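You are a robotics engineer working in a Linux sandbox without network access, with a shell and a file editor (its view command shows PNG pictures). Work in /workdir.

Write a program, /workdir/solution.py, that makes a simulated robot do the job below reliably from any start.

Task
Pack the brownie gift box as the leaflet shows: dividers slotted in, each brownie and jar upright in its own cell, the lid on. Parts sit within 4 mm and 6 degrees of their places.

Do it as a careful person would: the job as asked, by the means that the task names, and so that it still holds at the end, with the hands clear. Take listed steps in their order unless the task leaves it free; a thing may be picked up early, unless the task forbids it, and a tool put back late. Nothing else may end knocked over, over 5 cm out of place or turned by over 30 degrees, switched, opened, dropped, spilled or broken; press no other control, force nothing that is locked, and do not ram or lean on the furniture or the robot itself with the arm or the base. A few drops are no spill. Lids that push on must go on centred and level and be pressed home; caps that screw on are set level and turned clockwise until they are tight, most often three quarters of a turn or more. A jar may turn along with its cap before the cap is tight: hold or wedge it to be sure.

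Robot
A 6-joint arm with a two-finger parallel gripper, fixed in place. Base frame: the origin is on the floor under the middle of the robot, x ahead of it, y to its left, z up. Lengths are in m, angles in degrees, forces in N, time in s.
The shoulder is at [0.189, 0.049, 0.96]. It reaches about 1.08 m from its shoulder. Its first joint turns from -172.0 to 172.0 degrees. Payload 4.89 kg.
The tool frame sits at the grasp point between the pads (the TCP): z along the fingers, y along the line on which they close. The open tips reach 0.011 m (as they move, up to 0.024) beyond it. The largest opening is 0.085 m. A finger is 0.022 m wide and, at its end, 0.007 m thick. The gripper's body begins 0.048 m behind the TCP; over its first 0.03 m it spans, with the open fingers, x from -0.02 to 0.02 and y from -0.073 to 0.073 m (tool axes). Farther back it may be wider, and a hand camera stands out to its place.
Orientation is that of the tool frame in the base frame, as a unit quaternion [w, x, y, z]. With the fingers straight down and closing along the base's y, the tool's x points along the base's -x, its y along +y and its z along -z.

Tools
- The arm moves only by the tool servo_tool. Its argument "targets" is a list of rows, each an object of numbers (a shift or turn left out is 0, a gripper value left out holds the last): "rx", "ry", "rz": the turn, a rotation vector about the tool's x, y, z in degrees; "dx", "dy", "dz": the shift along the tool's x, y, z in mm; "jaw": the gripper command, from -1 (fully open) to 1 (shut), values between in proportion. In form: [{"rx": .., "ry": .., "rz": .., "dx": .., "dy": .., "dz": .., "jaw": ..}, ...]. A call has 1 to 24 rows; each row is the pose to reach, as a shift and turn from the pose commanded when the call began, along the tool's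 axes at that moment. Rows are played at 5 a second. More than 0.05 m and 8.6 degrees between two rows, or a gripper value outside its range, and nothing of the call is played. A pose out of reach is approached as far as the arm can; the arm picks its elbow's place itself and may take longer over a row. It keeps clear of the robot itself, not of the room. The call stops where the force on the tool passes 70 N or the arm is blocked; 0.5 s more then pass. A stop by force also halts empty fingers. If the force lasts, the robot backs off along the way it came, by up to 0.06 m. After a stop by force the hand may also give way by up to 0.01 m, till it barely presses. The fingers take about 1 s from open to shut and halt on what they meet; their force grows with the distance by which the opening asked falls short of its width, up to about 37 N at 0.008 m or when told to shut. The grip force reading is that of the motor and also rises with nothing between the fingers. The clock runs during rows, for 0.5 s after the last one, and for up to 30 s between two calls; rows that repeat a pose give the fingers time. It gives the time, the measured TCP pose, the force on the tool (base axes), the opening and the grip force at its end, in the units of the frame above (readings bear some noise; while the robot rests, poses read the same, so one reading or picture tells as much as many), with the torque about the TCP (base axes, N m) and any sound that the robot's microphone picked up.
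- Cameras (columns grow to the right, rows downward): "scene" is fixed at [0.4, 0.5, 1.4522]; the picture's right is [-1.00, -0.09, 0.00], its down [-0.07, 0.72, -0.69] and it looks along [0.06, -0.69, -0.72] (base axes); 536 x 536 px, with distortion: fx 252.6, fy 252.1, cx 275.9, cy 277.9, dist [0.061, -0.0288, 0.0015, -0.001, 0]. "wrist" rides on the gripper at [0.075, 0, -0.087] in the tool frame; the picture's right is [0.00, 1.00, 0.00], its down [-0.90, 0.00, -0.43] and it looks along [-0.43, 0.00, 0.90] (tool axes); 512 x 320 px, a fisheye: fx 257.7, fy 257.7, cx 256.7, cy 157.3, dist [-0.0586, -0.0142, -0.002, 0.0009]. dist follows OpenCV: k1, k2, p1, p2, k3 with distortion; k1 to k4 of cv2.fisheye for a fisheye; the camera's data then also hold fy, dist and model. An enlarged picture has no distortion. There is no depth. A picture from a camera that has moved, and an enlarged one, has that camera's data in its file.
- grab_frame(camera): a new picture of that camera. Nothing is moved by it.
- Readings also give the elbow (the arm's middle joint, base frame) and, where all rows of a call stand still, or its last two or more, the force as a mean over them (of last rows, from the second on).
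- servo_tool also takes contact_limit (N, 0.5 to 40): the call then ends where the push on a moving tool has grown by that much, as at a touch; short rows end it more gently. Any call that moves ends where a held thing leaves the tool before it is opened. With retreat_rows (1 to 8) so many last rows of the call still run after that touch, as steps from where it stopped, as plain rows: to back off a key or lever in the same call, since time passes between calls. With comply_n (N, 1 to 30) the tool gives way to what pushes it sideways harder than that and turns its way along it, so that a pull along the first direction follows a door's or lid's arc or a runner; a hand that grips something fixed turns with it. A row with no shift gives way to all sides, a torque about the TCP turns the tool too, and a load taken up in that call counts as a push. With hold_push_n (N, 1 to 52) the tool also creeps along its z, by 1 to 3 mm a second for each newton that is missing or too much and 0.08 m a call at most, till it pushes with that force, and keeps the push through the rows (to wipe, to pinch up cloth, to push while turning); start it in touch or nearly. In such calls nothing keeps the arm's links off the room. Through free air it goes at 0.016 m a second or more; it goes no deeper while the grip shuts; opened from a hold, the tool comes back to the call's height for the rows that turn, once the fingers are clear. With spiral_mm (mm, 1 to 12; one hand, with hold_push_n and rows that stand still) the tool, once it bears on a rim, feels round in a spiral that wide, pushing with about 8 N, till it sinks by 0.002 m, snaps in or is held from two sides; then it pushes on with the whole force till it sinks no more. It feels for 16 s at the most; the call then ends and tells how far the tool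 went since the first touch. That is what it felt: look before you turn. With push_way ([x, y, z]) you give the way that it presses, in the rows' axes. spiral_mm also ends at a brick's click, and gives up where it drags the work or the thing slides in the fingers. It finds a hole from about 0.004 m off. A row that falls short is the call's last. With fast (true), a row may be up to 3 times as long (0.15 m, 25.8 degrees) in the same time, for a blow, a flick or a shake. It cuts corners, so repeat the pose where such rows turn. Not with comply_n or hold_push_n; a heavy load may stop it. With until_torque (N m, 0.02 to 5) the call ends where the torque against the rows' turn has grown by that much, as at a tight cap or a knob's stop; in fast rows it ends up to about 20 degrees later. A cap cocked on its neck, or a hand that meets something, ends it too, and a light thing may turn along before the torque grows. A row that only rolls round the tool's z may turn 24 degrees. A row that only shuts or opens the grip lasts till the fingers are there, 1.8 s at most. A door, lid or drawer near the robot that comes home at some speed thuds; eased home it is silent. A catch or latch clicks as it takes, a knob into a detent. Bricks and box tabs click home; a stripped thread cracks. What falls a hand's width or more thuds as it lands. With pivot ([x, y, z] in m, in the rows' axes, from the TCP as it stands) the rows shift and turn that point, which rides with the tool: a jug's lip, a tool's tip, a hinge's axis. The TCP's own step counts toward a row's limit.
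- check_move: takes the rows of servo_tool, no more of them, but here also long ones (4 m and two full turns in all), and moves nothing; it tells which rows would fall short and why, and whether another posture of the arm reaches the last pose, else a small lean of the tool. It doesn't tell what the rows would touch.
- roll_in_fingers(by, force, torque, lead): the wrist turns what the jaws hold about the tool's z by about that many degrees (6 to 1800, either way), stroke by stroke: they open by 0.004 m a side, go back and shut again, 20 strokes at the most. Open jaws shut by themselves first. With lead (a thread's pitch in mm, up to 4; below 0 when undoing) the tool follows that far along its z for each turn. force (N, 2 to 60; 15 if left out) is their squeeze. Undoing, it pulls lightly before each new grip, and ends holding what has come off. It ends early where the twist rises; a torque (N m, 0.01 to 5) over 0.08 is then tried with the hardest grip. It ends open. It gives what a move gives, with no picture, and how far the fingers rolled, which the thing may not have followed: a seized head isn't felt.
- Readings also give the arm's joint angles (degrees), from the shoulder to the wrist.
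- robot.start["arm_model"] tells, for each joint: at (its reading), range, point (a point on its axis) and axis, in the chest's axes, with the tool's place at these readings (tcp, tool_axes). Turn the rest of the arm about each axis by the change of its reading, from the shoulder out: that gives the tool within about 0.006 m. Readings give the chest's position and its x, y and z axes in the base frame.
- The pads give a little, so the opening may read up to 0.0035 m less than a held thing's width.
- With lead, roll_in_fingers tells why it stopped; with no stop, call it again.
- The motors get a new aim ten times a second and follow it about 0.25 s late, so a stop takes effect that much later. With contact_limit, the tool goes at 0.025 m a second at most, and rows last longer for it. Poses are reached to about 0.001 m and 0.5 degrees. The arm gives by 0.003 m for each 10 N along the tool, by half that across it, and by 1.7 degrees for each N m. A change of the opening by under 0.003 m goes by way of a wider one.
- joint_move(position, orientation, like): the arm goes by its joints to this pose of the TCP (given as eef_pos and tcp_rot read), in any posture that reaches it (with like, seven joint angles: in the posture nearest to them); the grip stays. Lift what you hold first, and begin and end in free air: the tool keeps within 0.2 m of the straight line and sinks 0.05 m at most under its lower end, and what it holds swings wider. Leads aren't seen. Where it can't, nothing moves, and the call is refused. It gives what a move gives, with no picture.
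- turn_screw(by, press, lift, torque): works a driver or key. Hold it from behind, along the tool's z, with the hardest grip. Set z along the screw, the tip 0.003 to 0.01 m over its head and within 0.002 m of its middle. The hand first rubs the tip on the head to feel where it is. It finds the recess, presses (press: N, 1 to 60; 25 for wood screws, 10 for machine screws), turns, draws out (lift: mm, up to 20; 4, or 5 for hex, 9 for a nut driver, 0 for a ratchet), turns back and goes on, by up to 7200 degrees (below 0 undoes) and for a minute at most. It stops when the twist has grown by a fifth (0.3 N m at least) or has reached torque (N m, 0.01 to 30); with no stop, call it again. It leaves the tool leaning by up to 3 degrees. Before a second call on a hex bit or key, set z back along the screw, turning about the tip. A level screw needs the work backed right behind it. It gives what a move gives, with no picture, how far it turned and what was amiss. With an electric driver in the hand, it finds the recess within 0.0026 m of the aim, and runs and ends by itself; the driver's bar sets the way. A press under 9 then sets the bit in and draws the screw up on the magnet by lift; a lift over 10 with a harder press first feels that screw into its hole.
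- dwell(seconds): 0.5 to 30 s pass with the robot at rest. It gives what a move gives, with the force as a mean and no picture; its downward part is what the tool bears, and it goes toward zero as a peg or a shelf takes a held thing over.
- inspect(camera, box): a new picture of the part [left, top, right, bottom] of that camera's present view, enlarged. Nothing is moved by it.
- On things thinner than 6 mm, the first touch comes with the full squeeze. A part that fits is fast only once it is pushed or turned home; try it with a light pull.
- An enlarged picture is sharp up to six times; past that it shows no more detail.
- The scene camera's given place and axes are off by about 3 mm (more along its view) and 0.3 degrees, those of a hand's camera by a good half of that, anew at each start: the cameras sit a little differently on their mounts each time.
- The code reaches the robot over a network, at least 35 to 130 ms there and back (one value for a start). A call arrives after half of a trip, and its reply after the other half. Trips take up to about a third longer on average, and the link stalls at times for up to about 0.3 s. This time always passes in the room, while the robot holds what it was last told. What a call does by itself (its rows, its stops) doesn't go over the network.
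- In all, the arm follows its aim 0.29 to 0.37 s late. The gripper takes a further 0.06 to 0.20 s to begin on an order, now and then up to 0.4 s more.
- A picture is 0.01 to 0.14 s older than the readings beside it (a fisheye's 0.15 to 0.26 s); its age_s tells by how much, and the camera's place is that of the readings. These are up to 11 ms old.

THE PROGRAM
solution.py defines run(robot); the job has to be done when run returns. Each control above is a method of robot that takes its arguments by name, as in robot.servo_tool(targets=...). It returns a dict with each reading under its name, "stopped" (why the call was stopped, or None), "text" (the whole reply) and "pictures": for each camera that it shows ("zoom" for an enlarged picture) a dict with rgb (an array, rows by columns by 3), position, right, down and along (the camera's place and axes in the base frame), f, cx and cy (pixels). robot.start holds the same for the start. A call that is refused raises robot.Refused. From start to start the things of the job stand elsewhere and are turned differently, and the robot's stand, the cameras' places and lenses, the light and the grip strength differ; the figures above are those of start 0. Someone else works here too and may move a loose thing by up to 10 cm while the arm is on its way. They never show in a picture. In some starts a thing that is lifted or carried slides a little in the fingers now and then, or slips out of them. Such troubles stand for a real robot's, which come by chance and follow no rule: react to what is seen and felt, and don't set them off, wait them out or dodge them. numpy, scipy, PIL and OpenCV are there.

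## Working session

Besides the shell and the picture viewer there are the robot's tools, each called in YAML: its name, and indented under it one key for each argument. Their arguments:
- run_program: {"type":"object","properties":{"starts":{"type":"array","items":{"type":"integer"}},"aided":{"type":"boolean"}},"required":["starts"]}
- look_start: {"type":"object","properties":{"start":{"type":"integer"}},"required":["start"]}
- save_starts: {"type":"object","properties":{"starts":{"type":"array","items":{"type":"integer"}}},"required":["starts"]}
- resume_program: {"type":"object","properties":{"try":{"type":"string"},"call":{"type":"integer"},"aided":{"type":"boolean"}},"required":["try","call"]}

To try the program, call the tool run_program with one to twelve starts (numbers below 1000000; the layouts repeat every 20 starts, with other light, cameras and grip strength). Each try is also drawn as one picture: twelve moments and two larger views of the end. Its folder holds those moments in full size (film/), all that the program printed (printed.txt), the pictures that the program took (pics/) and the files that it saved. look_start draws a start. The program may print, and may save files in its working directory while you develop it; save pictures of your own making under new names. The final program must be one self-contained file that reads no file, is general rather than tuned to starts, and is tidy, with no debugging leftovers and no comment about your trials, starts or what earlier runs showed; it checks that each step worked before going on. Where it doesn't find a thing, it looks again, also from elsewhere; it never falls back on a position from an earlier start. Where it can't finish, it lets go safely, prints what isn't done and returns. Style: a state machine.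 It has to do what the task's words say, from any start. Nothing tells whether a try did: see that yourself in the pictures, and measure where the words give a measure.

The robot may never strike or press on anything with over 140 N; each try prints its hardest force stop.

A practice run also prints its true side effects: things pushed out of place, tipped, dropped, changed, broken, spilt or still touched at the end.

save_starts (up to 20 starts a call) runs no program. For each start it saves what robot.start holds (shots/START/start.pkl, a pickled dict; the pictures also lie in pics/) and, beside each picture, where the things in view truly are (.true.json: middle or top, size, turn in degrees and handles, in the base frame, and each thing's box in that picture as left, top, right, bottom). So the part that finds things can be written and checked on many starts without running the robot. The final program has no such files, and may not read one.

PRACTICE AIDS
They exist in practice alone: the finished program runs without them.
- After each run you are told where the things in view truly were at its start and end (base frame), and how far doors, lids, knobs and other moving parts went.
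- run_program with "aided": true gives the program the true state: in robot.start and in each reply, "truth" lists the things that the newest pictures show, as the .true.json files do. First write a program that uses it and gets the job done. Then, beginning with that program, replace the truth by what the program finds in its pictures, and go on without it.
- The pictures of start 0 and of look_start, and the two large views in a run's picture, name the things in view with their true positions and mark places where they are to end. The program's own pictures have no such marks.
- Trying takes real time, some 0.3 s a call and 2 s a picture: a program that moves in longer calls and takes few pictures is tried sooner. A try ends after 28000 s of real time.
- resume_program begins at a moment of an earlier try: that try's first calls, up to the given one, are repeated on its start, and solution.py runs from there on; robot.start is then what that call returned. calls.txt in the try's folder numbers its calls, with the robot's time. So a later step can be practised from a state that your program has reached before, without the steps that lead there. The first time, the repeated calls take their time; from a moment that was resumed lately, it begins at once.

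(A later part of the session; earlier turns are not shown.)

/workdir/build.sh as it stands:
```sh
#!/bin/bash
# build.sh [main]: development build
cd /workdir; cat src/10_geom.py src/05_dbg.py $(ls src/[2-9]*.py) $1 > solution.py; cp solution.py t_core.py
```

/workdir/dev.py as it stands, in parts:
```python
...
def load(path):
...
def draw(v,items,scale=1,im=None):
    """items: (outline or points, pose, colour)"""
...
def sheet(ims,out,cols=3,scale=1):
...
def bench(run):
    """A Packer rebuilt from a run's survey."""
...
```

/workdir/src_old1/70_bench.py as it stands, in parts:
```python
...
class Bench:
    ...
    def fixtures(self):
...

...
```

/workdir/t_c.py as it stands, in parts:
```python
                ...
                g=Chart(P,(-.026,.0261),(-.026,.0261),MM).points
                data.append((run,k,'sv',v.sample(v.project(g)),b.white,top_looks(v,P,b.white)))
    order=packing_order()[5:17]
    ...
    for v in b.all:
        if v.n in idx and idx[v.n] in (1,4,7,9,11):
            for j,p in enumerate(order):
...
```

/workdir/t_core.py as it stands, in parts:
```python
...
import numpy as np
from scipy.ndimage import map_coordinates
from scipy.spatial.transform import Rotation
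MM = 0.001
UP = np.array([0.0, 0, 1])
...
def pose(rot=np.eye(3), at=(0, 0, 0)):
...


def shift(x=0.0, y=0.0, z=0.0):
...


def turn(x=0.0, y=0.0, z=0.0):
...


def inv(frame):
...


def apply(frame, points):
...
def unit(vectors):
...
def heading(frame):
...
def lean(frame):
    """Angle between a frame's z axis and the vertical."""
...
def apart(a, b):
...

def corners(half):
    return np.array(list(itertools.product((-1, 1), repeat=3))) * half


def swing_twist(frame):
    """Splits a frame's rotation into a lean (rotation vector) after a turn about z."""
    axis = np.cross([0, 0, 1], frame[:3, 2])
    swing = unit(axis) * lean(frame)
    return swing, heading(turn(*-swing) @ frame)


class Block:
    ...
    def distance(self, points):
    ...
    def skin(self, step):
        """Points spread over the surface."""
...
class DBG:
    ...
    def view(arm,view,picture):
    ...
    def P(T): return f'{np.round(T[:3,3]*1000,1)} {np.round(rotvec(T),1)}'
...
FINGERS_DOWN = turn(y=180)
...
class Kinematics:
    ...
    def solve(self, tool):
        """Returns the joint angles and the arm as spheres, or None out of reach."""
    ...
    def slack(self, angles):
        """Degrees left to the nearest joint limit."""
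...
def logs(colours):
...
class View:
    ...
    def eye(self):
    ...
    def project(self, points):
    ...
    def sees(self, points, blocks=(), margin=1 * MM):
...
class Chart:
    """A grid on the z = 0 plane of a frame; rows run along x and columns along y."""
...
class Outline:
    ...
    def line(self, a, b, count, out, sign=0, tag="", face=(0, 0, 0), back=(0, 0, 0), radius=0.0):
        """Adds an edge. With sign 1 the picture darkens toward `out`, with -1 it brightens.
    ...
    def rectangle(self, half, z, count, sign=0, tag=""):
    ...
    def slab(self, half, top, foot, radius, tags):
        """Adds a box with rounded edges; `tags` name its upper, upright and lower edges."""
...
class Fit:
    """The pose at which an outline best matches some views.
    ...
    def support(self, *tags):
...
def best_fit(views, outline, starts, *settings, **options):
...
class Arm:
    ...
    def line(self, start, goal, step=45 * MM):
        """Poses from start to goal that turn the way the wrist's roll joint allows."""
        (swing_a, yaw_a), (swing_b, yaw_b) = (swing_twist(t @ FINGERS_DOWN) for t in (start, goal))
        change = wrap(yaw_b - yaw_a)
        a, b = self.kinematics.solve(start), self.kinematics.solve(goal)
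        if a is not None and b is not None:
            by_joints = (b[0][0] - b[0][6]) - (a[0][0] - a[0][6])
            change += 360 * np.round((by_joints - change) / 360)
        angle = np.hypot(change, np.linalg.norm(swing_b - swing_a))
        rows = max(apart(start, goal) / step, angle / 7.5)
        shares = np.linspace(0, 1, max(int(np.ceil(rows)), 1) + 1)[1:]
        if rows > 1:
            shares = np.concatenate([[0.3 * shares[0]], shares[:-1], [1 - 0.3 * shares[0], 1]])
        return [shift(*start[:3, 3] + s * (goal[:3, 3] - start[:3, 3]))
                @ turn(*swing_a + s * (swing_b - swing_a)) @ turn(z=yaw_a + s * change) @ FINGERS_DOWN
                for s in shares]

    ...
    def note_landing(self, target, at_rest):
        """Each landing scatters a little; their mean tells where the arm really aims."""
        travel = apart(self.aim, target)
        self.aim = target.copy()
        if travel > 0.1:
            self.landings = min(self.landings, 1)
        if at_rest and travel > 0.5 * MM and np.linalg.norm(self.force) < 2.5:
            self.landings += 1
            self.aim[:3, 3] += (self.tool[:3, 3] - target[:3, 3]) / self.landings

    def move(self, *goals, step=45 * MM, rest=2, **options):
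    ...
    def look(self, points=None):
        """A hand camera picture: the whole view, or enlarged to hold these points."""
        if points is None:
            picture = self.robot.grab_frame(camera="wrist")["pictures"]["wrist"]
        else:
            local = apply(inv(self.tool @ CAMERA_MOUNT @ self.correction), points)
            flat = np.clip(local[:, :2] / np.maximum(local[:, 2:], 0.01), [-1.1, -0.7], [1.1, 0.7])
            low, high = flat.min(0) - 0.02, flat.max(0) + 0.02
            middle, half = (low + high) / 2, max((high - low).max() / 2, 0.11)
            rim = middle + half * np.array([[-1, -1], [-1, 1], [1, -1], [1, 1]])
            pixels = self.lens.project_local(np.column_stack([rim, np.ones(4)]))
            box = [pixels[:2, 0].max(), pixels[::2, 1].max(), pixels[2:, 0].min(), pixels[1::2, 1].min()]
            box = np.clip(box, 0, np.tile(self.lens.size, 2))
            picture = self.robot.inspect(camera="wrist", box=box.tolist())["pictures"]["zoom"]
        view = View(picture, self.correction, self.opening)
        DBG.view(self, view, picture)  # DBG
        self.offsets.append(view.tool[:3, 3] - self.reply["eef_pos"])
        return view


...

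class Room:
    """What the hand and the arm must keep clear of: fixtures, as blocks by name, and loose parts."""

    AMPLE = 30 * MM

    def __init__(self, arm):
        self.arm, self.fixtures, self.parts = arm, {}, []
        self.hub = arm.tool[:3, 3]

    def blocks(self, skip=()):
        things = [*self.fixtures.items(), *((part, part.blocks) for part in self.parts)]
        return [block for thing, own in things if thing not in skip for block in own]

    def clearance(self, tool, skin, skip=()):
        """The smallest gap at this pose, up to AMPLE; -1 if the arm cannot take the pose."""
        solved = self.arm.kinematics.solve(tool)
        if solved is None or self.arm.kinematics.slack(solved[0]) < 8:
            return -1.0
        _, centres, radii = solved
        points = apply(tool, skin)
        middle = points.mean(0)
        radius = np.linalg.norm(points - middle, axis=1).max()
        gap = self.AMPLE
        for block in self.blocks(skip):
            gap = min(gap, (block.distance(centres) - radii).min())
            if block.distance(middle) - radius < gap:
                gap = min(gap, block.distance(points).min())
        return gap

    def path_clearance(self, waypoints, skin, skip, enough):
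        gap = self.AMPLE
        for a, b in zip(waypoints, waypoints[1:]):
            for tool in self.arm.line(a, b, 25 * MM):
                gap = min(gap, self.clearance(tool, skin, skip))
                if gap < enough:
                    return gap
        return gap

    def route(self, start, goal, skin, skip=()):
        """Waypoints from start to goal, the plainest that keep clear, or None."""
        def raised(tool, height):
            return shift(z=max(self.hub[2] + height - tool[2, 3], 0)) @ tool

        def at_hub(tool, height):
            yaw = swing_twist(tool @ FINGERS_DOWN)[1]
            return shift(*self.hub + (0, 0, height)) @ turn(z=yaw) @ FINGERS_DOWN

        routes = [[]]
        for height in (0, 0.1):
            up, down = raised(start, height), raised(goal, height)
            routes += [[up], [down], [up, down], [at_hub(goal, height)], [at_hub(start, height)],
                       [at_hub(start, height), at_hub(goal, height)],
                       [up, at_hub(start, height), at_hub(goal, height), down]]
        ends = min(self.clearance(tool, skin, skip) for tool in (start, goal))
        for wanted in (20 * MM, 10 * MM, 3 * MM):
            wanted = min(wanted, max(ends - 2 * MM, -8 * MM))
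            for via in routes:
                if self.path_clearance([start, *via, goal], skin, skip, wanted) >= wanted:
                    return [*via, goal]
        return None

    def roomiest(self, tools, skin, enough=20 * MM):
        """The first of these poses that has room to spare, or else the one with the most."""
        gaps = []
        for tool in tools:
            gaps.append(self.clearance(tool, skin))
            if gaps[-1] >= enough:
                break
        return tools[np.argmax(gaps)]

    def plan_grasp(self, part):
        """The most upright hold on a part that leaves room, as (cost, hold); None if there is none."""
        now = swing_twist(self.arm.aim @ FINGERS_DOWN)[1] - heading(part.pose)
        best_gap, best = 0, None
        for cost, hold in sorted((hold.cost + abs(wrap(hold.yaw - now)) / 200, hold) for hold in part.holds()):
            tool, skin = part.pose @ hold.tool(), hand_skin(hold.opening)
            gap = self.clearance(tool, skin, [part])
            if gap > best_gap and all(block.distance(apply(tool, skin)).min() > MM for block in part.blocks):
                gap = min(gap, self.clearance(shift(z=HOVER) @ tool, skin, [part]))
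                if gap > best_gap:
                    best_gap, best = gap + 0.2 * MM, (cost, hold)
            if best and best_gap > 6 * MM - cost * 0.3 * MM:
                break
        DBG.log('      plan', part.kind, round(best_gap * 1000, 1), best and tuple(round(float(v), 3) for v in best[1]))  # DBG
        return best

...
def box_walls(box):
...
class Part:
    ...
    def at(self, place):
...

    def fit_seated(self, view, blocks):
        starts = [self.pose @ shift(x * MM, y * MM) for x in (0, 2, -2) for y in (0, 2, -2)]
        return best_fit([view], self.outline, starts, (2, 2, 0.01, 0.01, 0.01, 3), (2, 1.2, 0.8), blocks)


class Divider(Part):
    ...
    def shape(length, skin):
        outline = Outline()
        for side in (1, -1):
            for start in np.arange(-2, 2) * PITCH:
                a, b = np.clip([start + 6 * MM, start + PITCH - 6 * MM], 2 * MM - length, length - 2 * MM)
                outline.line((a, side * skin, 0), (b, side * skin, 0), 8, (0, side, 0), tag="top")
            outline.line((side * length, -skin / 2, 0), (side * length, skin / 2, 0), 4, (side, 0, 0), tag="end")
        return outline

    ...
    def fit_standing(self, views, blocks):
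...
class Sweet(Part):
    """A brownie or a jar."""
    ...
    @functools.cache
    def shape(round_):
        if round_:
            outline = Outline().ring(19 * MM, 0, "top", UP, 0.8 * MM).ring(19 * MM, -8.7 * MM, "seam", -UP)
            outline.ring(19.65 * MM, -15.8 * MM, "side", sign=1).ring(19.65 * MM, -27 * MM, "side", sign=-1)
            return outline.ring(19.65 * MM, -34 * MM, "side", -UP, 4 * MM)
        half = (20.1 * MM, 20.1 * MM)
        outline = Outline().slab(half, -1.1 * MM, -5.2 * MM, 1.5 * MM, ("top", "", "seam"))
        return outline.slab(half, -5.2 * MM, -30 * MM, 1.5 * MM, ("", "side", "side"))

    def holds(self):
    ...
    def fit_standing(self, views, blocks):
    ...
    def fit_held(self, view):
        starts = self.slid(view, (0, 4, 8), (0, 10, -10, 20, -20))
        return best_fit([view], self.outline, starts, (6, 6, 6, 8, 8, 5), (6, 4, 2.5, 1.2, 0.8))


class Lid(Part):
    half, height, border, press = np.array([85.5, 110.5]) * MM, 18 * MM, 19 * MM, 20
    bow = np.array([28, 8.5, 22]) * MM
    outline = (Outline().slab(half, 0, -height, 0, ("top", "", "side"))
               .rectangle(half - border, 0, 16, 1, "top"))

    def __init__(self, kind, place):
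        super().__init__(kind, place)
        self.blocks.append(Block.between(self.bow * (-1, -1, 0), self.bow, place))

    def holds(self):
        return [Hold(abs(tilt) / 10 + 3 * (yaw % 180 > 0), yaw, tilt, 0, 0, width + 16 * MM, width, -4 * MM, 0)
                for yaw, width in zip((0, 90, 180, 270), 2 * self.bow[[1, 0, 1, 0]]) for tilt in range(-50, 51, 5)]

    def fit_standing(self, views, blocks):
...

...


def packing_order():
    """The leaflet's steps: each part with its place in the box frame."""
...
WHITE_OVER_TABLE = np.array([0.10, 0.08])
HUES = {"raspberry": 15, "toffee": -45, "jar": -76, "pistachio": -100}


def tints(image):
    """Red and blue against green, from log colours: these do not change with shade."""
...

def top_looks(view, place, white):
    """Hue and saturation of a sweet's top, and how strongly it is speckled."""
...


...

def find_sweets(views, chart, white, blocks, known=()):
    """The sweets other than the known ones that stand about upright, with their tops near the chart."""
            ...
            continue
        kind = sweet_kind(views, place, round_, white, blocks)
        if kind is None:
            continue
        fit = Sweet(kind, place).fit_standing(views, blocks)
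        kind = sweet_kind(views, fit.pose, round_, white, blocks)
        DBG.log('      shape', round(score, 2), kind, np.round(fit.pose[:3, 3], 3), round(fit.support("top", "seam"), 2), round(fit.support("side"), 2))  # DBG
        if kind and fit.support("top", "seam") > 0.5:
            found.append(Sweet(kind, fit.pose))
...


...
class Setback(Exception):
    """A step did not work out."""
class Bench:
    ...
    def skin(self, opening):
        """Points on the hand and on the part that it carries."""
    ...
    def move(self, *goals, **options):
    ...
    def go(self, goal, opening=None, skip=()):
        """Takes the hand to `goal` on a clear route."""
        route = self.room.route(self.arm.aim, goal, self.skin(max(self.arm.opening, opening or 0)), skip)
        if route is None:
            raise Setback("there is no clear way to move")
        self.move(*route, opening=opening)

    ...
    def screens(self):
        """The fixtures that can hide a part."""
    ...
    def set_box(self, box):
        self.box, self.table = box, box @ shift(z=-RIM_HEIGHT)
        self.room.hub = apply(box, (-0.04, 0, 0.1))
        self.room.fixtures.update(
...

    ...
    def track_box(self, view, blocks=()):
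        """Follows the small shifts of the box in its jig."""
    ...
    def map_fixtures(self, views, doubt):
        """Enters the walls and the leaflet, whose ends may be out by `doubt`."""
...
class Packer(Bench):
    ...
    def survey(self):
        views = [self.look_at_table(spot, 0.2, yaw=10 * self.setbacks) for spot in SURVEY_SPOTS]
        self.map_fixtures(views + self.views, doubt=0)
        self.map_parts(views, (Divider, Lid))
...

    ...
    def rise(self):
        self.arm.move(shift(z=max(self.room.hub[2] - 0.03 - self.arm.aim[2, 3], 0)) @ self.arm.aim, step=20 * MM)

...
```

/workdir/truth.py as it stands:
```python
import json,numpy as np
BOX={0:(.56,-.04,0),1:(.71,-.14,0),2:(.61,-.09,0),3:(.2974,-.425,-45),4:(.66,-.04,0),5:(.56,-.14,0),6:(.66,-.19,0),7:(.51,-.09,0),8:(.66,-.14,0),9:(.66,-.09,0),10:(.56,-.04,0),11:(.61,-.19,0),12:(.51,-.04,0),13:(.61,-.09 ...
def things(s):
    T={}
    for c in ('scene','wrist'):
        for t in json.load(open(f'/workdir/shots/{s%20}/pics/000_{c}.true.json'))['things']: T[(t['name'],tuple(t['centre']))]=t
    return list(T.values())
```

View /workdir/v/a.png

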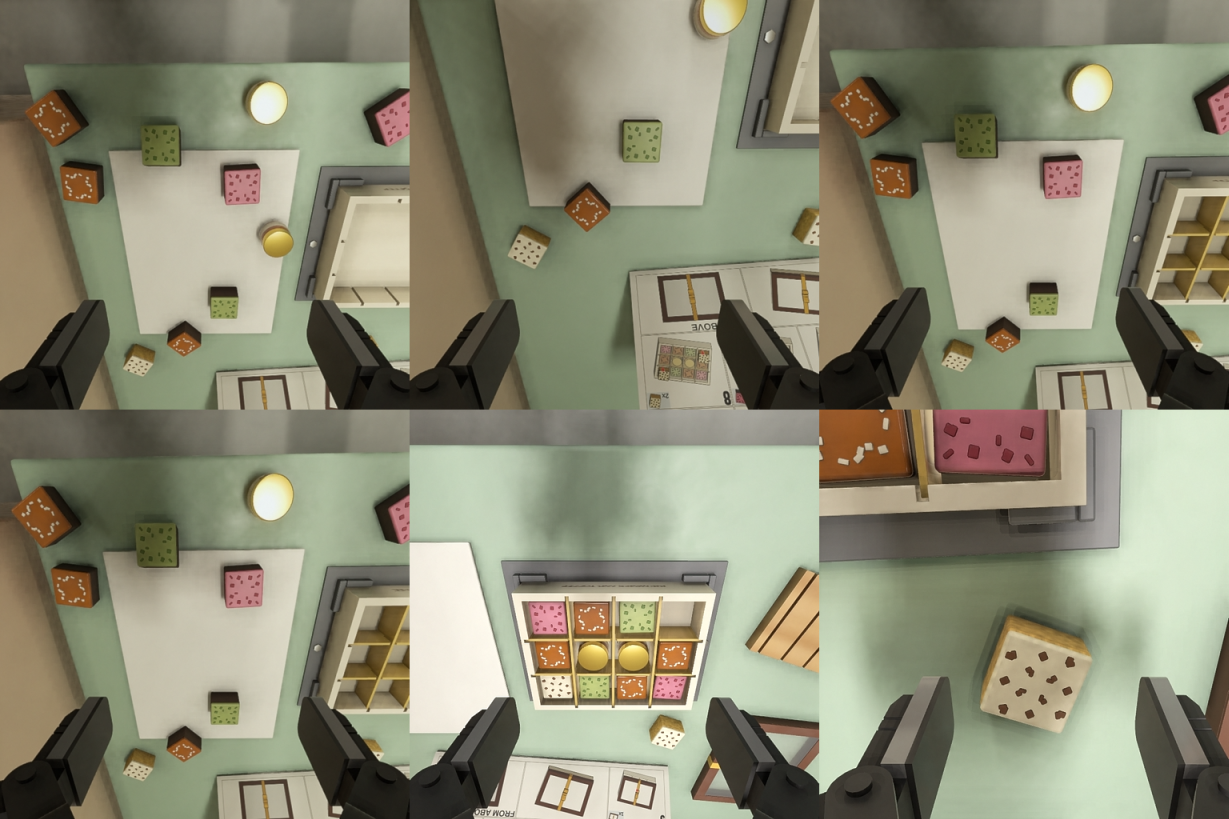

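```bash
cd /workdir; for r in 011_start13 012_start21 012_start24 012_start38; do grep -v SETBACK runs/$r/printed.txt | tr -d '\n' | cut -c1-1100; echo; done; grep -A8 "^centre" runs/012_start21/log.txt | grep "^    t" | head -12 | cut -c1-170
```

```text
114 long 0.83 [ 1.6 -0.2] 0.0 145 long 0.84 [ 1.6 -0.5] -0.0 173 shor 0.82 [0.4 0.1] 0.1 208 shor 0.91 [-0.3  0.5] 0.0 236 shor 0.94 [-0.4  0.6] 0.1 261 jar 0.75 [-1.5  0.7] -0.0 290 jar 0.92 [-2.1  3.8] 0.0 318 toff 0.6 [-1.3  2.2] 0.9 360 toff 0.96 [1.1 0.2] 0.1 388 toff 0.83 [ 0.  -0.1] 1.0 415 toff 0.87 [-0.2  1.1] 1.6 441 pist 0.85 [-0.8  0.3] -0.4 466 pist 0.83 [0.6 0.3] 0.5 493 rasp 0.92 [-0.5  1.2] -0.8 549 rasp 0.94 [-1.3  0.9] 0.0 577 blon 0.66 [0.6 1. ] 0.0 607 blon 0.89 [1.6 0.3] 0.3 635 lid 0.8 [1.4 0.1] 0.2 The box is packed and its lid is on.

102 long 0.7 2.5 -2.5 0 ; 132 long 0.6 -1.2 -0.5 0 ; 159 shor 0.8 -1.0 -0.4 0 ; 186 shor 0.9 -1.2 -0.4 0 ; 211 shor 0.9 0.4 -0.4 0 ; 236 jar 0.8 0.9 1.4 0 ; 262 jar 0.9 -0.5 0.2 0 ; 287 toff 0.9 -0.9 -1.1 -2 ; 312 toff 1.0 -0.1 0.4 0 ; 338 toff 0.7 -0.4 1.4 -2 UNNAMED; 342 toff 0.9 1.4 1.2 -2 ; 387 toff 1.0 -1.3 0.5 -1 ; 413 pist 0.7 -0.4 2.4 -1 ; 426 pist 0.6 -0.0 1.8 0 ; 452 pist 0.8 1.8 1.8 0 ; 464 pist 0.7 -2.4 -0.1 -1 ; 476 pist 0.8 1.4 -0.1 0 ; 502 rasp 0.6 -0.2 1.0 0 ; 531 rasp 0.9 -2.2 -0.3 -1 ; 557 blon 0.7 -1.4 -0.4 0 ; 582 blon 0.8 1.4 0.9 -4 ; 594 blon 0.7 0.9 0.6 -4 ; 606 blon 0.7 0.8 0.7 -4 ; 619 blon 0.6 0.8 0.6 -4 ; Not done: lid

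101 long 0.9 1.4 -0.1 0 ; 169 long 0.8 -0.3 -0.5 0 ; 226 shor 0.9 -0.3 0.1 0 ; 260 shor 0.9 -1.3 -0.4 0 ; 286 shor 0.9 -0.0 0.1 0 ; 310 jar 0.7 0.6 0.1 0 ; 338 jar 0.9 2.2 1.2 0 ; 351 jar 0.9 1.0 0.1 0 ; 393 toff 0.9 0.7 -0.0 1 ; 418 toff 1.0 -2.2 -0.6 0 ; 430 toff 1.0 0.7 -0.2 0 ; 457 toff 0.8 -0.9 2.2 0 UNNAMED; 462 toff 1.0 0.9 0.7 0 ; 496 toff 0.8 1.1 -0.3 0 UNNAMED; 506 toff 0.9 0.0 0.0 0 ; 558 pist 0.8 1.9 0.9 -1 ; 593 pist 0.9 -1.3 1.4 1 ; 619 rasp 1.0 0.2 -0.2 -4 ; 631 rasp 1.0 0.3 -0.1 -4 ; 643 rasp 1.0 0.3 -0.1 -4 ; 655 rasp 1.0 0.3 -0.1 -4 ; 682 rasp 1.0 0.5 0.5 1 ; 708 blon 0.7 -0.6 -1.1 0 ; 776 blon 0.7 -0.5 1.9 -1 UNNAMED; 785 blon 0.8 -0.5 -0.0 -1 UNNAMED; 793 blon 0.9 -0.4 -0.3 -2 UNNAMED; Not done: blondie, lid

99 long 0.8 -1.1 0.5 0 ; 125 long 0.8 1.5 0.1 0 ; 151 shor 1.0 0.2 -0.4 0 ; 184 shor 0.9 -0.5 -0.2 0 ; 220 shor 1.0 0.5 -0.0 0 ; 244 jar 0.8 -1.7 2.6 0 ; 257 jar 0.8 0.8 0.1 0 ; 348 jar 0.9 0.3 -1.3 0 ; 374 toff 0.9 -0.5 -1.0 -2 ; 399 toff 1.0 1.0 0.0 0 ; 427 toff 0.8 1.2 1.5 -1 UNNAMED; 431 toff 0.9 1.2 -0.2 -2 ; 460 toff 0.8 0.5 0.5 -5 ; 472 toff 0.8 0.7 0.3 -2 ; 498 pist 0.8 -1.0 -0.1 0 ; 523 pist 0.8 -2.4 -2.0 1 ; 536 pist 0.7 -0.7 0.4 0 ; 562 rasp 0.8 0.4 -0.4 -2 ; 586 rasp 0.8 -0.7 3.0 -1 ; 599 rasp 1.0 -0.6 -2.6 -1 ; 612 rasp 0.7 -0.6 -1.3 -1 ; 636 blon 0.8 -0.3 -2.2 0 ; 663 blon 0.8 -0.4 0.6 -1 ; Not done: lid

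    t415.7 n8 [ 759.9 -163.9  821.2] err[-0.1  0.2 -1.2] F[0.2, -0.27, -0.33] T[0.01, 0.01, 0.03] w0.1 g29.0    
    t417.9 n7 [ 760.2 -164.6  804.2] err[ 0.2 -0.5  0.3] F[-0.21, 0.15, -0.04] T[0.01, -0.01, 0.01] w0.1 g29.1 {'contact_limit': 3}   
    t419.8 n6 [ 760.2 -164.6  802. ] err[ 0.1 -0.4 -2. ] F[-0.73, 0.15, 3.29] T[0.01, 0.0, 0.02] w0.1 g30.1 {'hold_push_n': 4}   
    t422.0 n7 [ 760.8 -165.8  802. ] err[ 0.2  1.2 -0. ] F[0.87, 1.63, 4.01] T[-0.01, -0.02, -0.02] w0.1 g30.0 {'hold_push_n': 4}   
    t423.7 n5 [ 761.7 -166.   840.7] err[ 0.9 -0.2 -1.3] F[0.2, 0.2, 0.4] T[0.0, 0.0, 0.0] w0.1 g28.8    
    t425.8 n7 [ 697.5 -141.8  941.6] err[ 1.2 -1.4 -0.1] F[-0.36, 0.07, 0.2] T[-0.03, -0.01, -0.01] w85.2 g0.0    
    t453.8 n7 [ 662.3 -113.9  822.1] err[-1.1 -0.9 -0.2] F[-0.09, 0.13, -0.12] T[0.01, 0.01, 0.0] w0.0 g30.2    
    t456.1 n8 [ 664.  -113.3  804.5] err[ 0.6 -0.3  0.7] F[-0.25, 0.14, 0.02] T[-0.02, 0.0, 0.0] w0.0 g30.6 {'contact_limit': 3}   
    t458.1 n6 [ 664.  -113.2  801.9] err[ 0.4 -0.1 -2.2] F[-0.77, 0.3, 3.14] T[0.0, 0.04, 0.0] w0.0 g30.0 {'hold_push_n': 4}   
    t460.2 n7 [ 662.8 -113.7  802. ] err[0.6 1.2 0.1] F[1.69, 1.22, 4.08] T[0.05, -0.01, 0.02] w0.0 g29.8 {'hold_push_n': 4}   
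    t461.9 n5 [ 663.2 -114.6  839.7] err[ 0.4 -0.9 -2.3] F[-0.4, 0.4, 0.1] T[0.01, -0.02, 0.0] w0.0 g30.4    
    t464.1 n7 [ 696.9 -142.7  939.8] err[ 0.3 -2.3 -1.9] F[-0.11, 0.2, 0.46] T[-0.01, 0.01, -0.06] w85.4 g0.1    
```

```bash
cd /workdir; cat > t_e.py <<'E'
import sys,pickle; from dev import *; from t_core import *
def checks(run):
    b=bench(run); order=packing_order()
    log=open(run+'/log.txt').read().split('\n'); idx={}; seen=-1
    for l in log:
        if l.startswith('release'): seen+=1
        if l.strip().startswith('view') and l.split()[2]=='check' and seen>=0: idx[int(l.split()[1])]=seen
    return b,order,[(v,idx[v.n]) for v in b.all if v.n in idx]
if __name__=='__main__':
    b,order,L=checks(sys.argv[1]); ims=[]
    for v,j in L:
        if j not in eval(sys.argv[2]): continue
        b.track_box(v); blocks=box_walls(b.box)+[p.at(b.box@p.pose).blocks[0] for p in order[:5]]
        st=order[j].at(b.box@order[j].pose); f=st.fit_seated(v,blocks)
        im=draw(v,[(st.outline,f.pose,(0,255,255))],3); c=(v.project(st.pose[:3,3])*3).astype(int)
        im=cv2.copyMakeBorder(im,200,200,200,200,0)[c[1]:c[1]+400,c[0]:c[0]+400]; ims.append(im)
        print(v.n,st.kind,DBG.P(inv(st.pose)@f.pose),round(f.support('top','seam'),2))
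    sheet(ims,'v/a.png',4,.8)
E
python t_e.py runs/012_start24 '(9,10,15,16,11,14)'; rm -f log.txt
```

```text
53 toffee [-0.9  2.2  0. ] [ 0.  -0.  -0.2] 0.83
54 toffee [0.9 0.7 0. ] [ 0.  -0.  -0.1] 0.95
59 toffee [ 1.1 -0.3  0. ] [-0.  0.  0.] 0.8
60 toffee [0. 0. 0.] [-0.  -0.   0.3] 0.9
65 pistachio [ 1.9  0.9 -0. ] [ 0.   0.  -0.7] 0.84
77 raspberry [0.5 0.5 0. ] [-0.   0.   0.5] 0.98
80 blondie [-0.6 -1.1 -0. ] [-0.   0.   0.2] 0.72
92 blondie [-0.6  1.9 -0. ] [-0.   0.  -0.8] 0.71
93 blondie [-0.5 -0.  -0. ] [-0.   0.  -1.4] 0.82
94 blondie [-0.4 -0.3  0. ] [ 0.   0.  -1.6] 0.9
```

View /workdir/v/a.png

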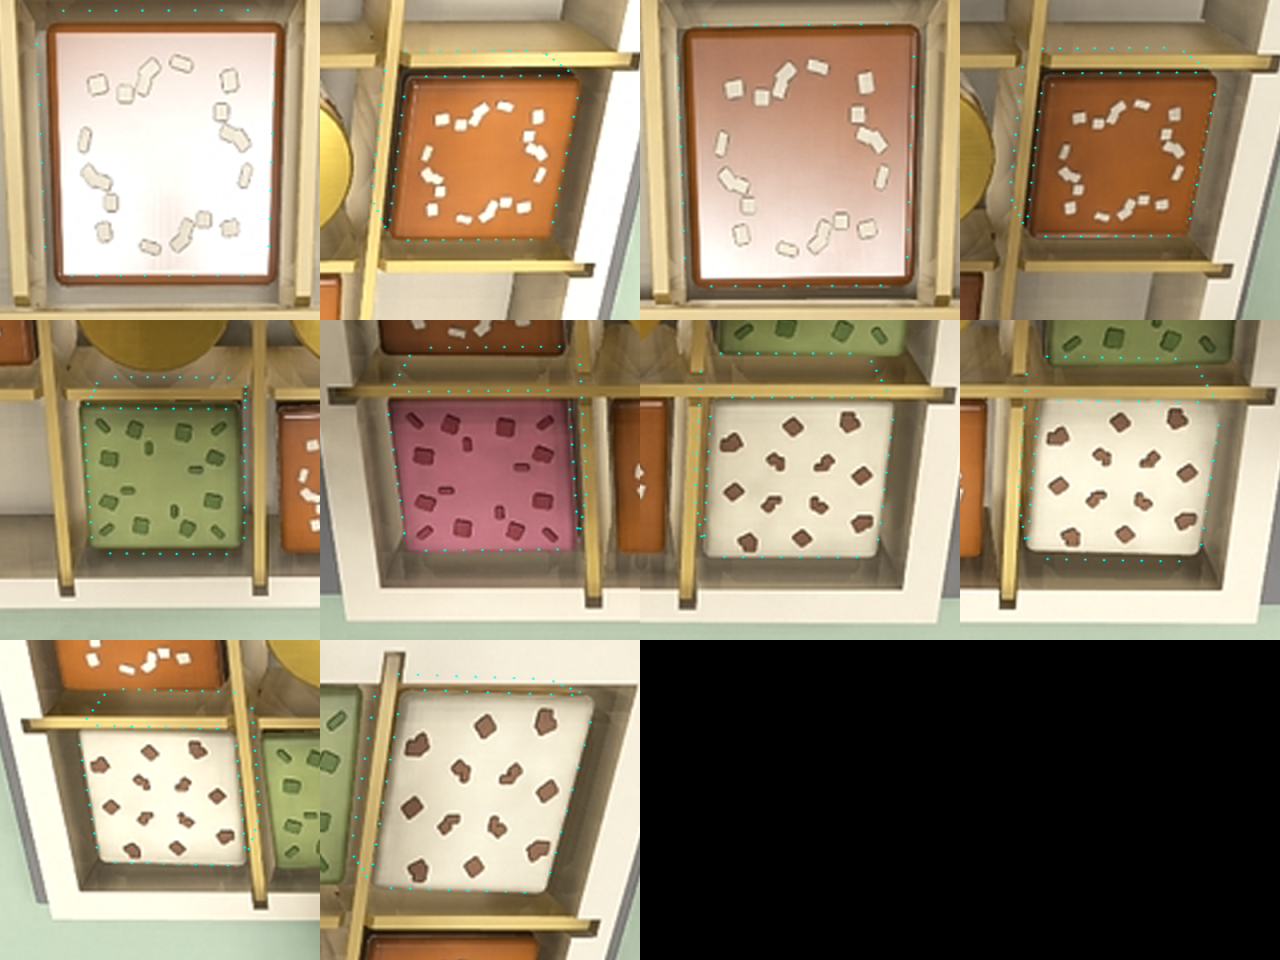

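```bash
cd /workdir; cp -r src src_012; python - <<'E'
import re
def sub(path,old,new,cnt=1):
    s=open(path).read(); assert s.count(old)>=1,(path,old[:60]); open(path,'w').write(s.replace(old,new,cnt))
def between(path,a,b,new):
    s=open(path).read(); i=s.index(a); j=s.index(b,i) if b else len(s); open(path,'w').write(s[:i]+new+s[j:])
# ---- room
between('src/55_room.py','class Room:','    def roomiest','''class Room:
    """What the hand and the arm must keep clear of: fixtures, as blocks by name, and loose parts."""

    AMPLE, ENOUGH = 30 * MM, 20 * MM

    def __init__(self, arm):
        self.arm, self.fixtures, self.parts = arm, {}, []
        self.hub = shift(*arm.tool[:3, 3])

    def blocks(self, skip=()):
        things = [*self.fixtures.items(), *((part, part.blocks) for part in self.parts)]
        return [block for thing, own in things if thing not in skip for block in own]

    def gaps(self, tool, skin, blocks, slack):
        """The gap to each block at this pose, up to AMPLE; -1 if a joint has less than `slack` left."""
        solved = self.arm.kinematics.solve(tool)
        if solved is None or self.arm.kinematics.slack(solved[0]) < slack:
            return np.full(len(blocks) + 1, -1.0)
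        _, centres, radii = solved
        points = apply(tool, skin)
        middle = points.mean(0)
        spheres = np.vstack([middle, centres])
        radii = np.append(np.linalg.norm(points - middle, axis=1).max(), radii)
        gaps = [self.AMPLE]
        for block in blocks:
            rough = block.distance(spheres) - radii
            if rough[0] < self.AMPLE:
                rough[0] = block.distance(points).min()
            gaps.append(min(rough.min(), self.AMPLE))
        return np.array(gaps)

    def clearance(self, tool, skin, skip=()):
        return self.gaps(tool, skin, self.blocks(skip), 12).min()

    def exits(self, tool):
        """Ways from a pose into the open: up, back toward the robot, or to the hub above the box."""
        x, y, z = (inv(self.hub) @ tool)[:3, 3]
        upright = turn(z=swing_twist(tool @ FINGERS_DOWN)[1]) @ FINGERS_DOWN
        ways = [[tool]]
        for height in (0, 0.1):
            up, back = (pose(tool[:3, :3], apply(self.hub, (depth, y, max(z, height)))) for depth in (x, min(x, 0)))
            hub = shift(*apply(self.hub, (0, 0, height))) @ upright
            level = pose(tool[:3, :3], apply(self.hub, (min(x, 0), y, z)))
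            ways += [[tool, up], [tool, back], [tool, up, back], [tool, hub], [tool, up, hub], [tool, level]]
        return ways

    def route(self, start, goal, skin, skip=()):
        """The shortest route that keeps well clear, or else the clearest, as (gap, waypoints).
        A block that is near at either end may stay as near for a little of the way."""
        blocks, legs = self.blocks(skip), {}
        ends = [(tool, self.gaps(tool, skin, blocks, -9).clip(-0.03)) for tool in (start, goal)]

        def leg_gap(a, b, least):
            gap = self.ENOUGH
            for tool in self.arm.line(a, b, 20 * MM):
                gaps = self.gaps(tool, skin, blocks, 3)
                excused = np.minimum(*(near - 2 * MM + 0.15 * travel(tool, end) for end, near in ends))
                gap = gaps[gaps < excused].min(initial=gap)
                if gap <= least:
                    break
            return gap

        routes = [out + home[::-1] for out in self.exits(start) for home in self.exits(goal)]
        best = (3 * MM, None)
        for route in sorted(routes, key=lambda route: sum(travel(a, b) + 0.01 for a, b in zip(route, route[1:]))):
            gap = self.ENOUGH
            for a, b in zip(route, route[1:]):
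                key = a.tobytes() + b.tobytes()
                if gap > best[0] and key not in legs:
                    legs[key] = leg_gap(a, b, best[0])
                gap = min(gap, legs.get(key, gap))
            if gap > best[0]:
                best = (gap, route[1:])
            if gap >= self.ENOUGH:
                break
        return best

''')
sub('src/55_room.py','def roomiest(self, tools, skin, enough=20 * MM):','def roomiest(self, tools, skin):')
sub('src/55_room.py','if gaps[-1] >= enough:','if gaps[-1] >= self.ENOUGH:')
sub('src/10_geom.py','def corners(half):','''def travel(a, b):
    """About how far the hand moves between two poses."""
    cosine = np.clip(((a[:3, :3] * b[:3, :3]).sum() - 1) / 2, -1, 1)
    return apart(a, b) + 0.1 * np.arccos(cosine)


def corners(half):''')
sub('src/10_geom.py','''    """Splits a frame's rotation into a lean (rotation vector) after a turn about z."""
    axis = np.cross([0, 0, 1], frame[:3, 2])
    swing = unit(axis) * lean(frame)
    return swing, heading(turn(*-swing) @ frame)''','''    """Splits a frame's rotation into turn(z=twist) @ turn(*swing), with a swing about a level axis."""
    swing = unit(np.cross(frame[2, :3], UP)) * lean(frame)
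    return swing, heading(frame @ turn(*-swing))''')
sub('src/50_motion.py','@ turn(*swing_a + s * (swing_b - swing_a)) @ turn(z=yaw_a + s * change) @ FINGERS_DOWN','@ turn(z=yaw_a + s * change) @ turn(*swing_a + s * (swing_b - swing_a)) @ FINGERS_DOWN')
sub('src/50_motion.py','travel = apart(self.aim, target)','way = apart(self.aim, target)')
sub('src/50_motion.py','if travel > 0.1:','if way > 0.1:')
sub('src/50_motion.py','at_rest and travel > 0.5','at_rest and way > 0.5')
sub('src/50_motion.py','''            middle, half = (low + high) / 2, max((high - low).max() / 2, 0.11)
            rim = middle + half * np.array([[-1, -1], [-1, 1], [1, -1], [1, 1]])
''','''            middle, half = (low + high) / 2, np.clip((high - low).max() / 2, 0.11, 0.9)
            rim = middle + half * np.array([[-1, -1], [-1, 1], [1, -1], [1, 1]])
            rim /= np.maximum(np.linalg.norm(rim, axis=1, keepdims=True) / 1.8, 1)
''')
sub('src/70_bench.py','''        route = self.room.route(self.arm.aim, goal, self.skin(max(self.arm.opening, opening or 0)), skip)
        if route is None:
            raise Setback("there is no clear way to move")
        self.move(*route, opening=opening)''','''        gap, route = self.room.route(self.arm.aim, goal, self.skin(max(self.arm.opening, opening or 0)), skip)
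        DBG.log('      route', round(gap * 1000), route and len(route))  # DBG
        if route is None:
            raise Setback("there is no clear way to move")
        self.move(*route, step=45 * MM if gap > 12 * MM else 20 * MM, opening=opening)''')
sub('src/70_bench.py','self.room.hub = apply(box, (-0.04, 0, 0.1))','self.room.hub = box @ shift(-0.04, 0, 0.1)')
sub('src/80_job.py','self.room.hub[2] - 0.03','self.room.hub[2, 3] - 0.03')
sub('src/80_job.py','self.map_fixtures(views + self.views, doubt=0)','self.map_fixtures(views + self.views, doubt=0.01)')
# ---- parts
sub('src/60_parts.py','4, (side, 0, 0), tag="end")','4, (side, 0, 0),\n                         tag="end", face=(side, 0, 1))')
sub('src/60_parts.py','bow = np.array([28, 8.5, 22]) * MM','bow = np.array([25, 8.9, 22]) * MM')
sub('src/60_parts.py','''        return outline.slab(half, -5.2 * MM, -30 * MM, 1.5 * MM, ("", "side", "side"))
''','''        if glare:
            outline.rectangle((18.6 * MM, 18.6 * MM), 0, 8, 1, "glare")
        return outline.slab(half, -5.2 * MM, -30 * MM, 1.5 * MM, ("", "side", "side"))
''')
sub('src/60_parts.py','def shape(round_):','def shape(round_, glare=False):')
sub('src/60_parts.py','''    def fit_seated(self, view, blocks):
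        starts = [self.pose @ shift(x * MM, y * MM) for x in (0, 2, -2) for y in (0, 2, -2)]
        return best_fit([view], self.outline, starts, (2, 2, 0.01, 0.01, 0.01, 3), (2, 1.2, 0.8), blocks)
''','''    def fit_seated(self, view, blocks):
        return Fit([view], self.outline, self.pose, (2, 2, 0.01, 0.01, 0.01, 2), (2, 1.2, 0.8), blocks)
''')
sub('src/60_parts.py','''        return best_fit([view], self.outline, starts, (6, 6, 6, 8, 8, 5), (6, 4, 2.5, 1.2, 0.8))

''','''        return best_fit([view], self.outline, starts, (6, 6, 6, 8, 8, 5), (6, 4, 2.5, 1.2, 0.8))

    def fit_seated(self, view, blocks):
        starts = [self.pose @ shift(x * MM, y * MM) for x in (0, 2, -2) for y in (0, 2, -2)]
        starts += [self.pose @ turn(z=yaw) for yaw in (6, -6)]
        outline = self.shape(self.round, glare=self.kind == "toffee")
        return best_fit([view], outline, starts, (2, 2, 0.01, 0.01, 0.01, 4), (2, 1.2, 0.8), blocks)

''')
# ---- colours
between('src/65_find.py','def top_looks','def find_sweets','''def top_kind(view, place, round_, white):
    """Names a sweet by its top in one view, as (saturation, kind or None)."""
    chart = Chart(place, (-0.019, 0.0191), (-0.019, 0.0191), MM)
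    reach = np.linalg.norm(chart.local, np.inf if not round_ else 2, axis=-1) + round_ * MM
    colours = logs(view.sample(view.project(chart.points)))
    tint, inner = tints(colours) - white, reach < 15.5 * MM
    relief = colours[..., 1] - median_filter(colours[..., 1], 11)
    dark, light = inner & (relief < -0.2), inner & (relief > 0.2)
    main = np.median(tint[inner], 0)
    saturation = np.hypot(*main)
    speckled = (dark | light).sum() > 0.05 * inner.sum()
    if saturation < 0.3 and not round_ and dark.sum() > 0.05 * inner.sum():
        if np.median(tint[dark], 0)[0] > max(main[0], 0) + 0.1:
            return saturation, "blondie"
    if saturation < 0.22:  # glare bleaches a glossy top but for its border
        border = tint[reach < 19.5 * MM]
        main = np.median(border[np.argsort(np.hypot(*border.T))[-60:]], 0)
        speckled = True
    hue = np.degrees(np.arctan2(main[1], main[0]))
    kind = min(HUES, key=lambda name: abs(hue - HUES[name]))
    fits = np.hypot(*main) > 0.22 and abs(hue - HUES[kind]) < 18 and (saturation >= 0.22 or kind in GLOSSY)
    return saturation, kind if fits and round_ == (kind == "jar") and (speckled or kind in GLOSSY) else None


def sweet_kind(views, place, round_, white, blocks):
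    """Names a sweet by the view in which glare bleaches it least."""
    top = apply(place, corners([0.012, 0.012, 0]))
    names = [top_kind(view, place, round_, white) for view in views if view.sees(top, blocks).all()]
    return max(names, key=lambda name: name[0], default=(0, None))[1]


''')
sub('src/65_find.py','"pistachio": -100}\n','"pistachio": -100}\nGLOSSY = ("toffee", "jar")\n')
sub('src/10_geom.py','import map_coordinates','import median_filter')
sub('src/65_find.py','''        kind = sweet_kind(views, place, round_, white, blocks)
        if kind is None:
            continue
        fit = Sweet(kind, place).fit_standing(views, blocks)''','''        if score < 0.8 and sweet_kind(views, place, round_, white, blocks) is None:
            continue
        fit = Sweet("jar" if round_ else "brownie", place).fit_standing(views, blocks)''')
sub('src/65_find.py','if kind and fit.support("top", "seam") > 0.5:','if kind and fit.support("top", "seam") > max(0.5, 1.35 - score):')
E
./build.sh; cat > t_c3.py <<'E'
import sys,pickle,collections,types; from dev import *; from t_core import *
D=pickle.load(open('v/looks.pkl','rb')); R=collections.Counter()
class V:
    def __init__(s,im): s.im=im
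    def project(s,p): return (p[...,[1,0]]*1000+26)
    def sample(s,u): return cv2.remap(s.im,u.astype(np.float32),None,cv2.INTER_LINEAR)
for d in D:
    for r in ((0,1) if d[1]=='empty' else (d[1]=='jar',)):
        R[(d[1],d[2],top_kind(V(d[3]),np.eye(4),bool(r),d[4])[1])]+=1
for k in sorted(R,key=str): print(k,R[k])
E
python t_c3.py; python -c "
from t_core import *
T=turn(20,-30,70); s,y=swing_twist(T); print(np.allclose(turn(z=y)@turn(*s),T),s,y)"; cat t_s.py | head -30
```

```text
('blondie', 'box', 'blondie') 18
('blondie', 'box', None) 2
('blondie', 'sv', 'blondie') 2
('blondie', 'sv', None) 4
('empty', 'box', 'blondie') 2
('empty', 'box', 'jar') 62
('empty', 'box', None) 214
('jar', 'box', 'jar') 69
('jar', 'box', None) 1
('jar', 'sv', 'jar') 12
('pistachio', 'box', 'pistachio') 44
('pistachio', 'box', None) 2
('pistachio', 'sv', 'pistachio') 14
('raspberry', 'box', 'blondie') 10
('raspberry', 'box', 'raspberry') 20
('raspberry', 'box', None) 2
('raspberry', 'sv', 'raspberry') 10
('toffee', 'box', 'toffee') 109
('toffee', 'box', None) 4
('toffee', 'sv', 'toffee') 22
True [ -1.42538775 -33.74108142   0.        ] 72.21816441519574
from t_core import *
import dev,truth,pickle,sys,time
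DBG.log=lambda *a:None
ims=[]
for run,s in (('runs/008_start8',8),('runs/008_start1',1),('runs/008_start0',0),('runs/008_start13',13)):
    box,corr=pickle.load(open(run+'/box.pkl','rb')); table=box@shift(z=-RIM_HEIGHT)
    O=dev.views(run,['overview'])[0]; V=dev.views(run,['survey'])
    white=find_white(O,table); L=find_leaflet(V,table,white)
    blocks=[Block(L@turn(y=30)@shift(.002,0,.15),(.002,.21,.15)),Block.between((-.0825,-.1075,-.04),(.0825,.1075,0),box)]
    T=[t for t in truth.things(s) if 'div' not in t['name'] and 'lid' not in t['name']]
    t0=time.time()
    S=find_sweets(V,Chart(table@shift(z=.034),(-.22,.4),(-.48,.3),.0015),white,blocks)
    print(run,len(S),round(time.time()-t0,1))
    for w in S:
        t=min(T,key=lambda t:np.hypot(*(t['centre'][:2]-w.pose[:2,3]))); c=apply(w.pose,(0,0,-w.height/2)); e=(c-t['centre'])*1000; f=w.fit
        sp=max(top_looks(v,w.pose,white)[2] for v in V if v.sees(w.pose[None,:3,3],blocks).all())
        if np.abs(e).max()>2.2 or abs(lean(f.pose)-t['tilt'])>4 or f.support()<.7: print('  ',w.kind,f'{w.score:.2f} top{f.support("top","seam"):.2f} foot{f.support("side"):.2f}',t['name'][:12] if np.hypot(*e[:2])<25 else '-',np.round(e).astype(int),f'tilt {lean(f.pose):.0f}/{t["tilt"]} sp {sp:.3f}')
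    for v in V[1:3]: ims.append(dev.draw(v,[(w.outline,w.pose,(255,0,0)) for w in S]))
dev.sheet(ims,'v/a.png',4,.8)
```

```bash
cd /workdir; sed -i "s/@turn(z=t.get('turn'.*$/@turn(z=t['yaw'])/" t_c.py; sed -i 's/,top_looks(v,P,b.white))/,(0,1,0))/' t_c.py; sed -i 's/idx\[v.n\] in (1,4,7,9,11)/idx[v.n] in (1,4,7,9,10,11) and v.n<b.all[-1].n/' t_c.py; python t_c.py runs/011_start13 runs/012_start2[146] runs/012_start38 >/dev/null; rm -f log.txt; cat > t_c4.py <<'E'
import pickle; from t_core import *
D=pickle.load(open('v/looks.pkl','rb')); R={}
for d in D:
    c=logs(d[3][7:46,7:46]); t=tints(c)-d[4]; rel=(c[...,1]-median_filter(c[...,1],11))[4:-4,4:-4]; t=t[4:-4,4:-4]; dark=rel<-.2
    if dark.mean()>.02: R.setdefault((d[1],d[2]),[]).append((*np.median(t,(0,1)),*np.median(t[dark],0),dark.mean()))
    elif d[1]=='blondie': print('nodark',dark.mean())
for k in sorted(R):
    if k[0] in('blondie','raspberry','pistachio','empty'): print(k,len(R[k]),*[np.percentile(np.array(R[k])[:,i],[0,50,100]).round(2) for i in range(5)])
E
python t_c4.py
```

```text
('blondie', 'box') 22 [-0.03  0.    0.05] [-0.11 -0.09 -0.06] [0.13 0.19 0.22] [-0.25 -0.19 -0.15] [0.13 0.15 0.16]
('blondie', 'sv') 7 [-0.04  0.    0.09] [-0.17 -0.08 -0.06] [0.05 0.12 0.23] [-0.3  -0.19 -0.12] [0.14 0.15 0.16]
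('empty', 'box') 114 [0.01 0.03 0.11] [-0.25 -0.11 -0.08] [0.04 0.07 0.18] [-0.46 -0.2  -0.15] [0.02 0.05 0.16]
('pistachio', 'box') 52 [-0.08 -0.08 -0.05] [-0.49 -0.38 -0.31] [-0.16 -0.15 -0.13] [-0.64 -0.5  -0.39] [0.13 0.15 0.18]
('pistachio', 'sv') 15 [-0.09 -0.08 -0.06] [-0.51 -0.42 -0.26] [-0.15 -0.13 -0.11] [-0.69 -0.54 -0.38] [0.11 0.14 0.17]
('raspberry', 'box') 38 [0.24 0.36 0.49] [0.06 0.09 0.14] [0.52 0.59 0.71] [0.08 0.11 0.16] [0.16 0.18 0.19]
('raspberry', 'sv') 14 [0.32 0.42 0.46] [0.07 0.12 0.15] [0.54 0.62 0.71] [0.09 0.14 0.18] [0.17 0.19 0.21]
```

```bash
cd /workdir; cat > ed.py <<'E'
def sub(path,old,new,cnt=1):
    path='/workdir/src/'+path
    s=open(path).read(); assert s.count(old)>=1,(path,old[:60]); open(path,'w').write(s.replace(old,new,cnt))
def between(path,a,b,new):
    path='/workdir/src/'+path
    s=open(path).read(); i=s.index(a); j=s.index(b,i) if b else len(s); open(path,'w').write(s[:i]+new+s[j:])
E
python - <<'E'
from ed import *
between('65_find.py','def top_kind','def sweet_kind','''def top_kind(view, place, round_, white):
    """Names a sweet by its top in one view, as (saturation, kind or None)."""
    chart = Chart(place, (-0.0195, 0.02), (-0.0195, 0.02), MM)
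    reach = np.linalg.norm(chart.local, 2 if round_ else np.inf, axis=-1) + round_ * MM
    colours = logs(view.sample(view.project(chart.points)))
    tint, inner = tints(colours) - white, reach < 16 * MM
    main = np.median(tint[inner], 0)
    saturation = np.hypot(*main)
    specks = inner & (colours[..., 1] < median_filter(colours[..., 1], 11) - 0.2)
    speckled = not round_ and specks.reshape(2, 20, 2, 20).sum((1, 3)).min() > 12
    if speckled and saturation < 0.3 and main[0] < min(0.17, np.median(tint[specks][:, 0]) - 0.02):
        return saturation, "blondie"
    kinds = ["raspberry", "pistachio"] * speckled + ["jar" if round_ else "toffee"]
    if saturation < 0.2:  # glare bleaches a glossy top but for its border
        border, kinds = tint[reach < 20 * MM], kinds[-1:]
        main = np.median(border[np.argsort(np.hypot(*border.T))[-60:]], 0)
    hue = np.degrees(np.arctan2(main[1], main[0]))
    return saturation, next((kind for kind in kinds if np.hypot(*main) >= 0.2 and abs(hue - HUES[kind]) < 18), None)


''')
sub('65_find.py','GLOSSY = ("toffee", "jar")\n','')
E
./build.sh; python t_c3.py; cat > t_s.py <<'E'
from t_core import *
import dev,truth,pickle,sys,time
DBG.log=lambda *a:None
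for run in sys.argv[1:]:
    b=dev.bench(run); s=int(run.split('start')[1])
    T=[t for t in truth.things(s) if 'div' not in t['name'] and 'lid' not in t['name']]
    t0=time.time()
    S=find_sweets(b.sv,b.chart(.034,.0015),b.white,b.screens())
    print(run,len(S),round(time.time()-t0,1),sorted(collections.Counter(w.kind for w in S).items()))
    for w in S:
        t=min(T,key=lambda t:np.hypot(*(t['centre'][:2]-w.pose[:2,3]))); c=apply(w.pose,(0,0,-w.height/2)); e=(c-t['centre'])*1000; f=w.fit
        if np.abs(e).max()>3 or abs(lean(f.pose)-t['tilt'])>5 or f.support()<.6: print('  ',w.kind,f'{w.score:.2f} top{f.support("top","seam"):.2f} foot{f.support("side"):.2f}',t['name'][:12] if np.hypot(*e[:2])<25 else '-',np.round(e).astype(int),f'tilt {lean(f.pose):.0f}/{t["tilt"]}')
E
python t_s.py runs/011_start13 runs/012_start*
```

```text
Traceback (most recent call last):
  File "/workdir/t_c3.py", line 9, in <module>
    R[(d[1],d[2],top_kind(V(d[3]),np.eye(4),bool(r),d[4])[1])]+=1
                 ~~~~~~~~^^^^^^^^^^^^^^^^^^^^^^^^^^^^^^^^
  File "/workdir/t_core.py", line 1152, in top_kind
    kinds = ["raspberry", "pistachio"] * speckled + ["jar" if round_ else "toffee"]
            ~~~~~~~~~~~~~~~~~~~~~~~~~~~^~~~~~~~~~
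TypeError: can't multiply sequence by non-int of type 'numpy.bool'
Traceback (most recent call last):
  File "/workdir/t_s.py", line 8, in <module>
    S=find_sweets(b.sv,b.chart(.034,.0015),b.white,b.screens())
  File "/workdir/t_core.py", line 1176, in find_sweets
    kind = sweet_kind(views, fit.pose, round_, white, blocks)
  File "/workdir/t_core.py", line 1163, in sweet_kind
    names = [top_kind(view, place, round_, white) for view in views if view.sees(top, blocks).all()]
             ~~~~~~~~^^^^^^^^^^^^^^^^^^^^^^^^^^^^
  File "/workdir/t_core.py", line 1152, in top_kind
    kinds = ["raspberry", "pistachio"] * speckled + ["jar" if round_ else "toffee"]
            ~~~~~~~~~~~~~~~~~~~~~~~~~~~^~~~~~~~~~
TypeError: can't multiply sequence by non-int of type 'numpy.bool'
```

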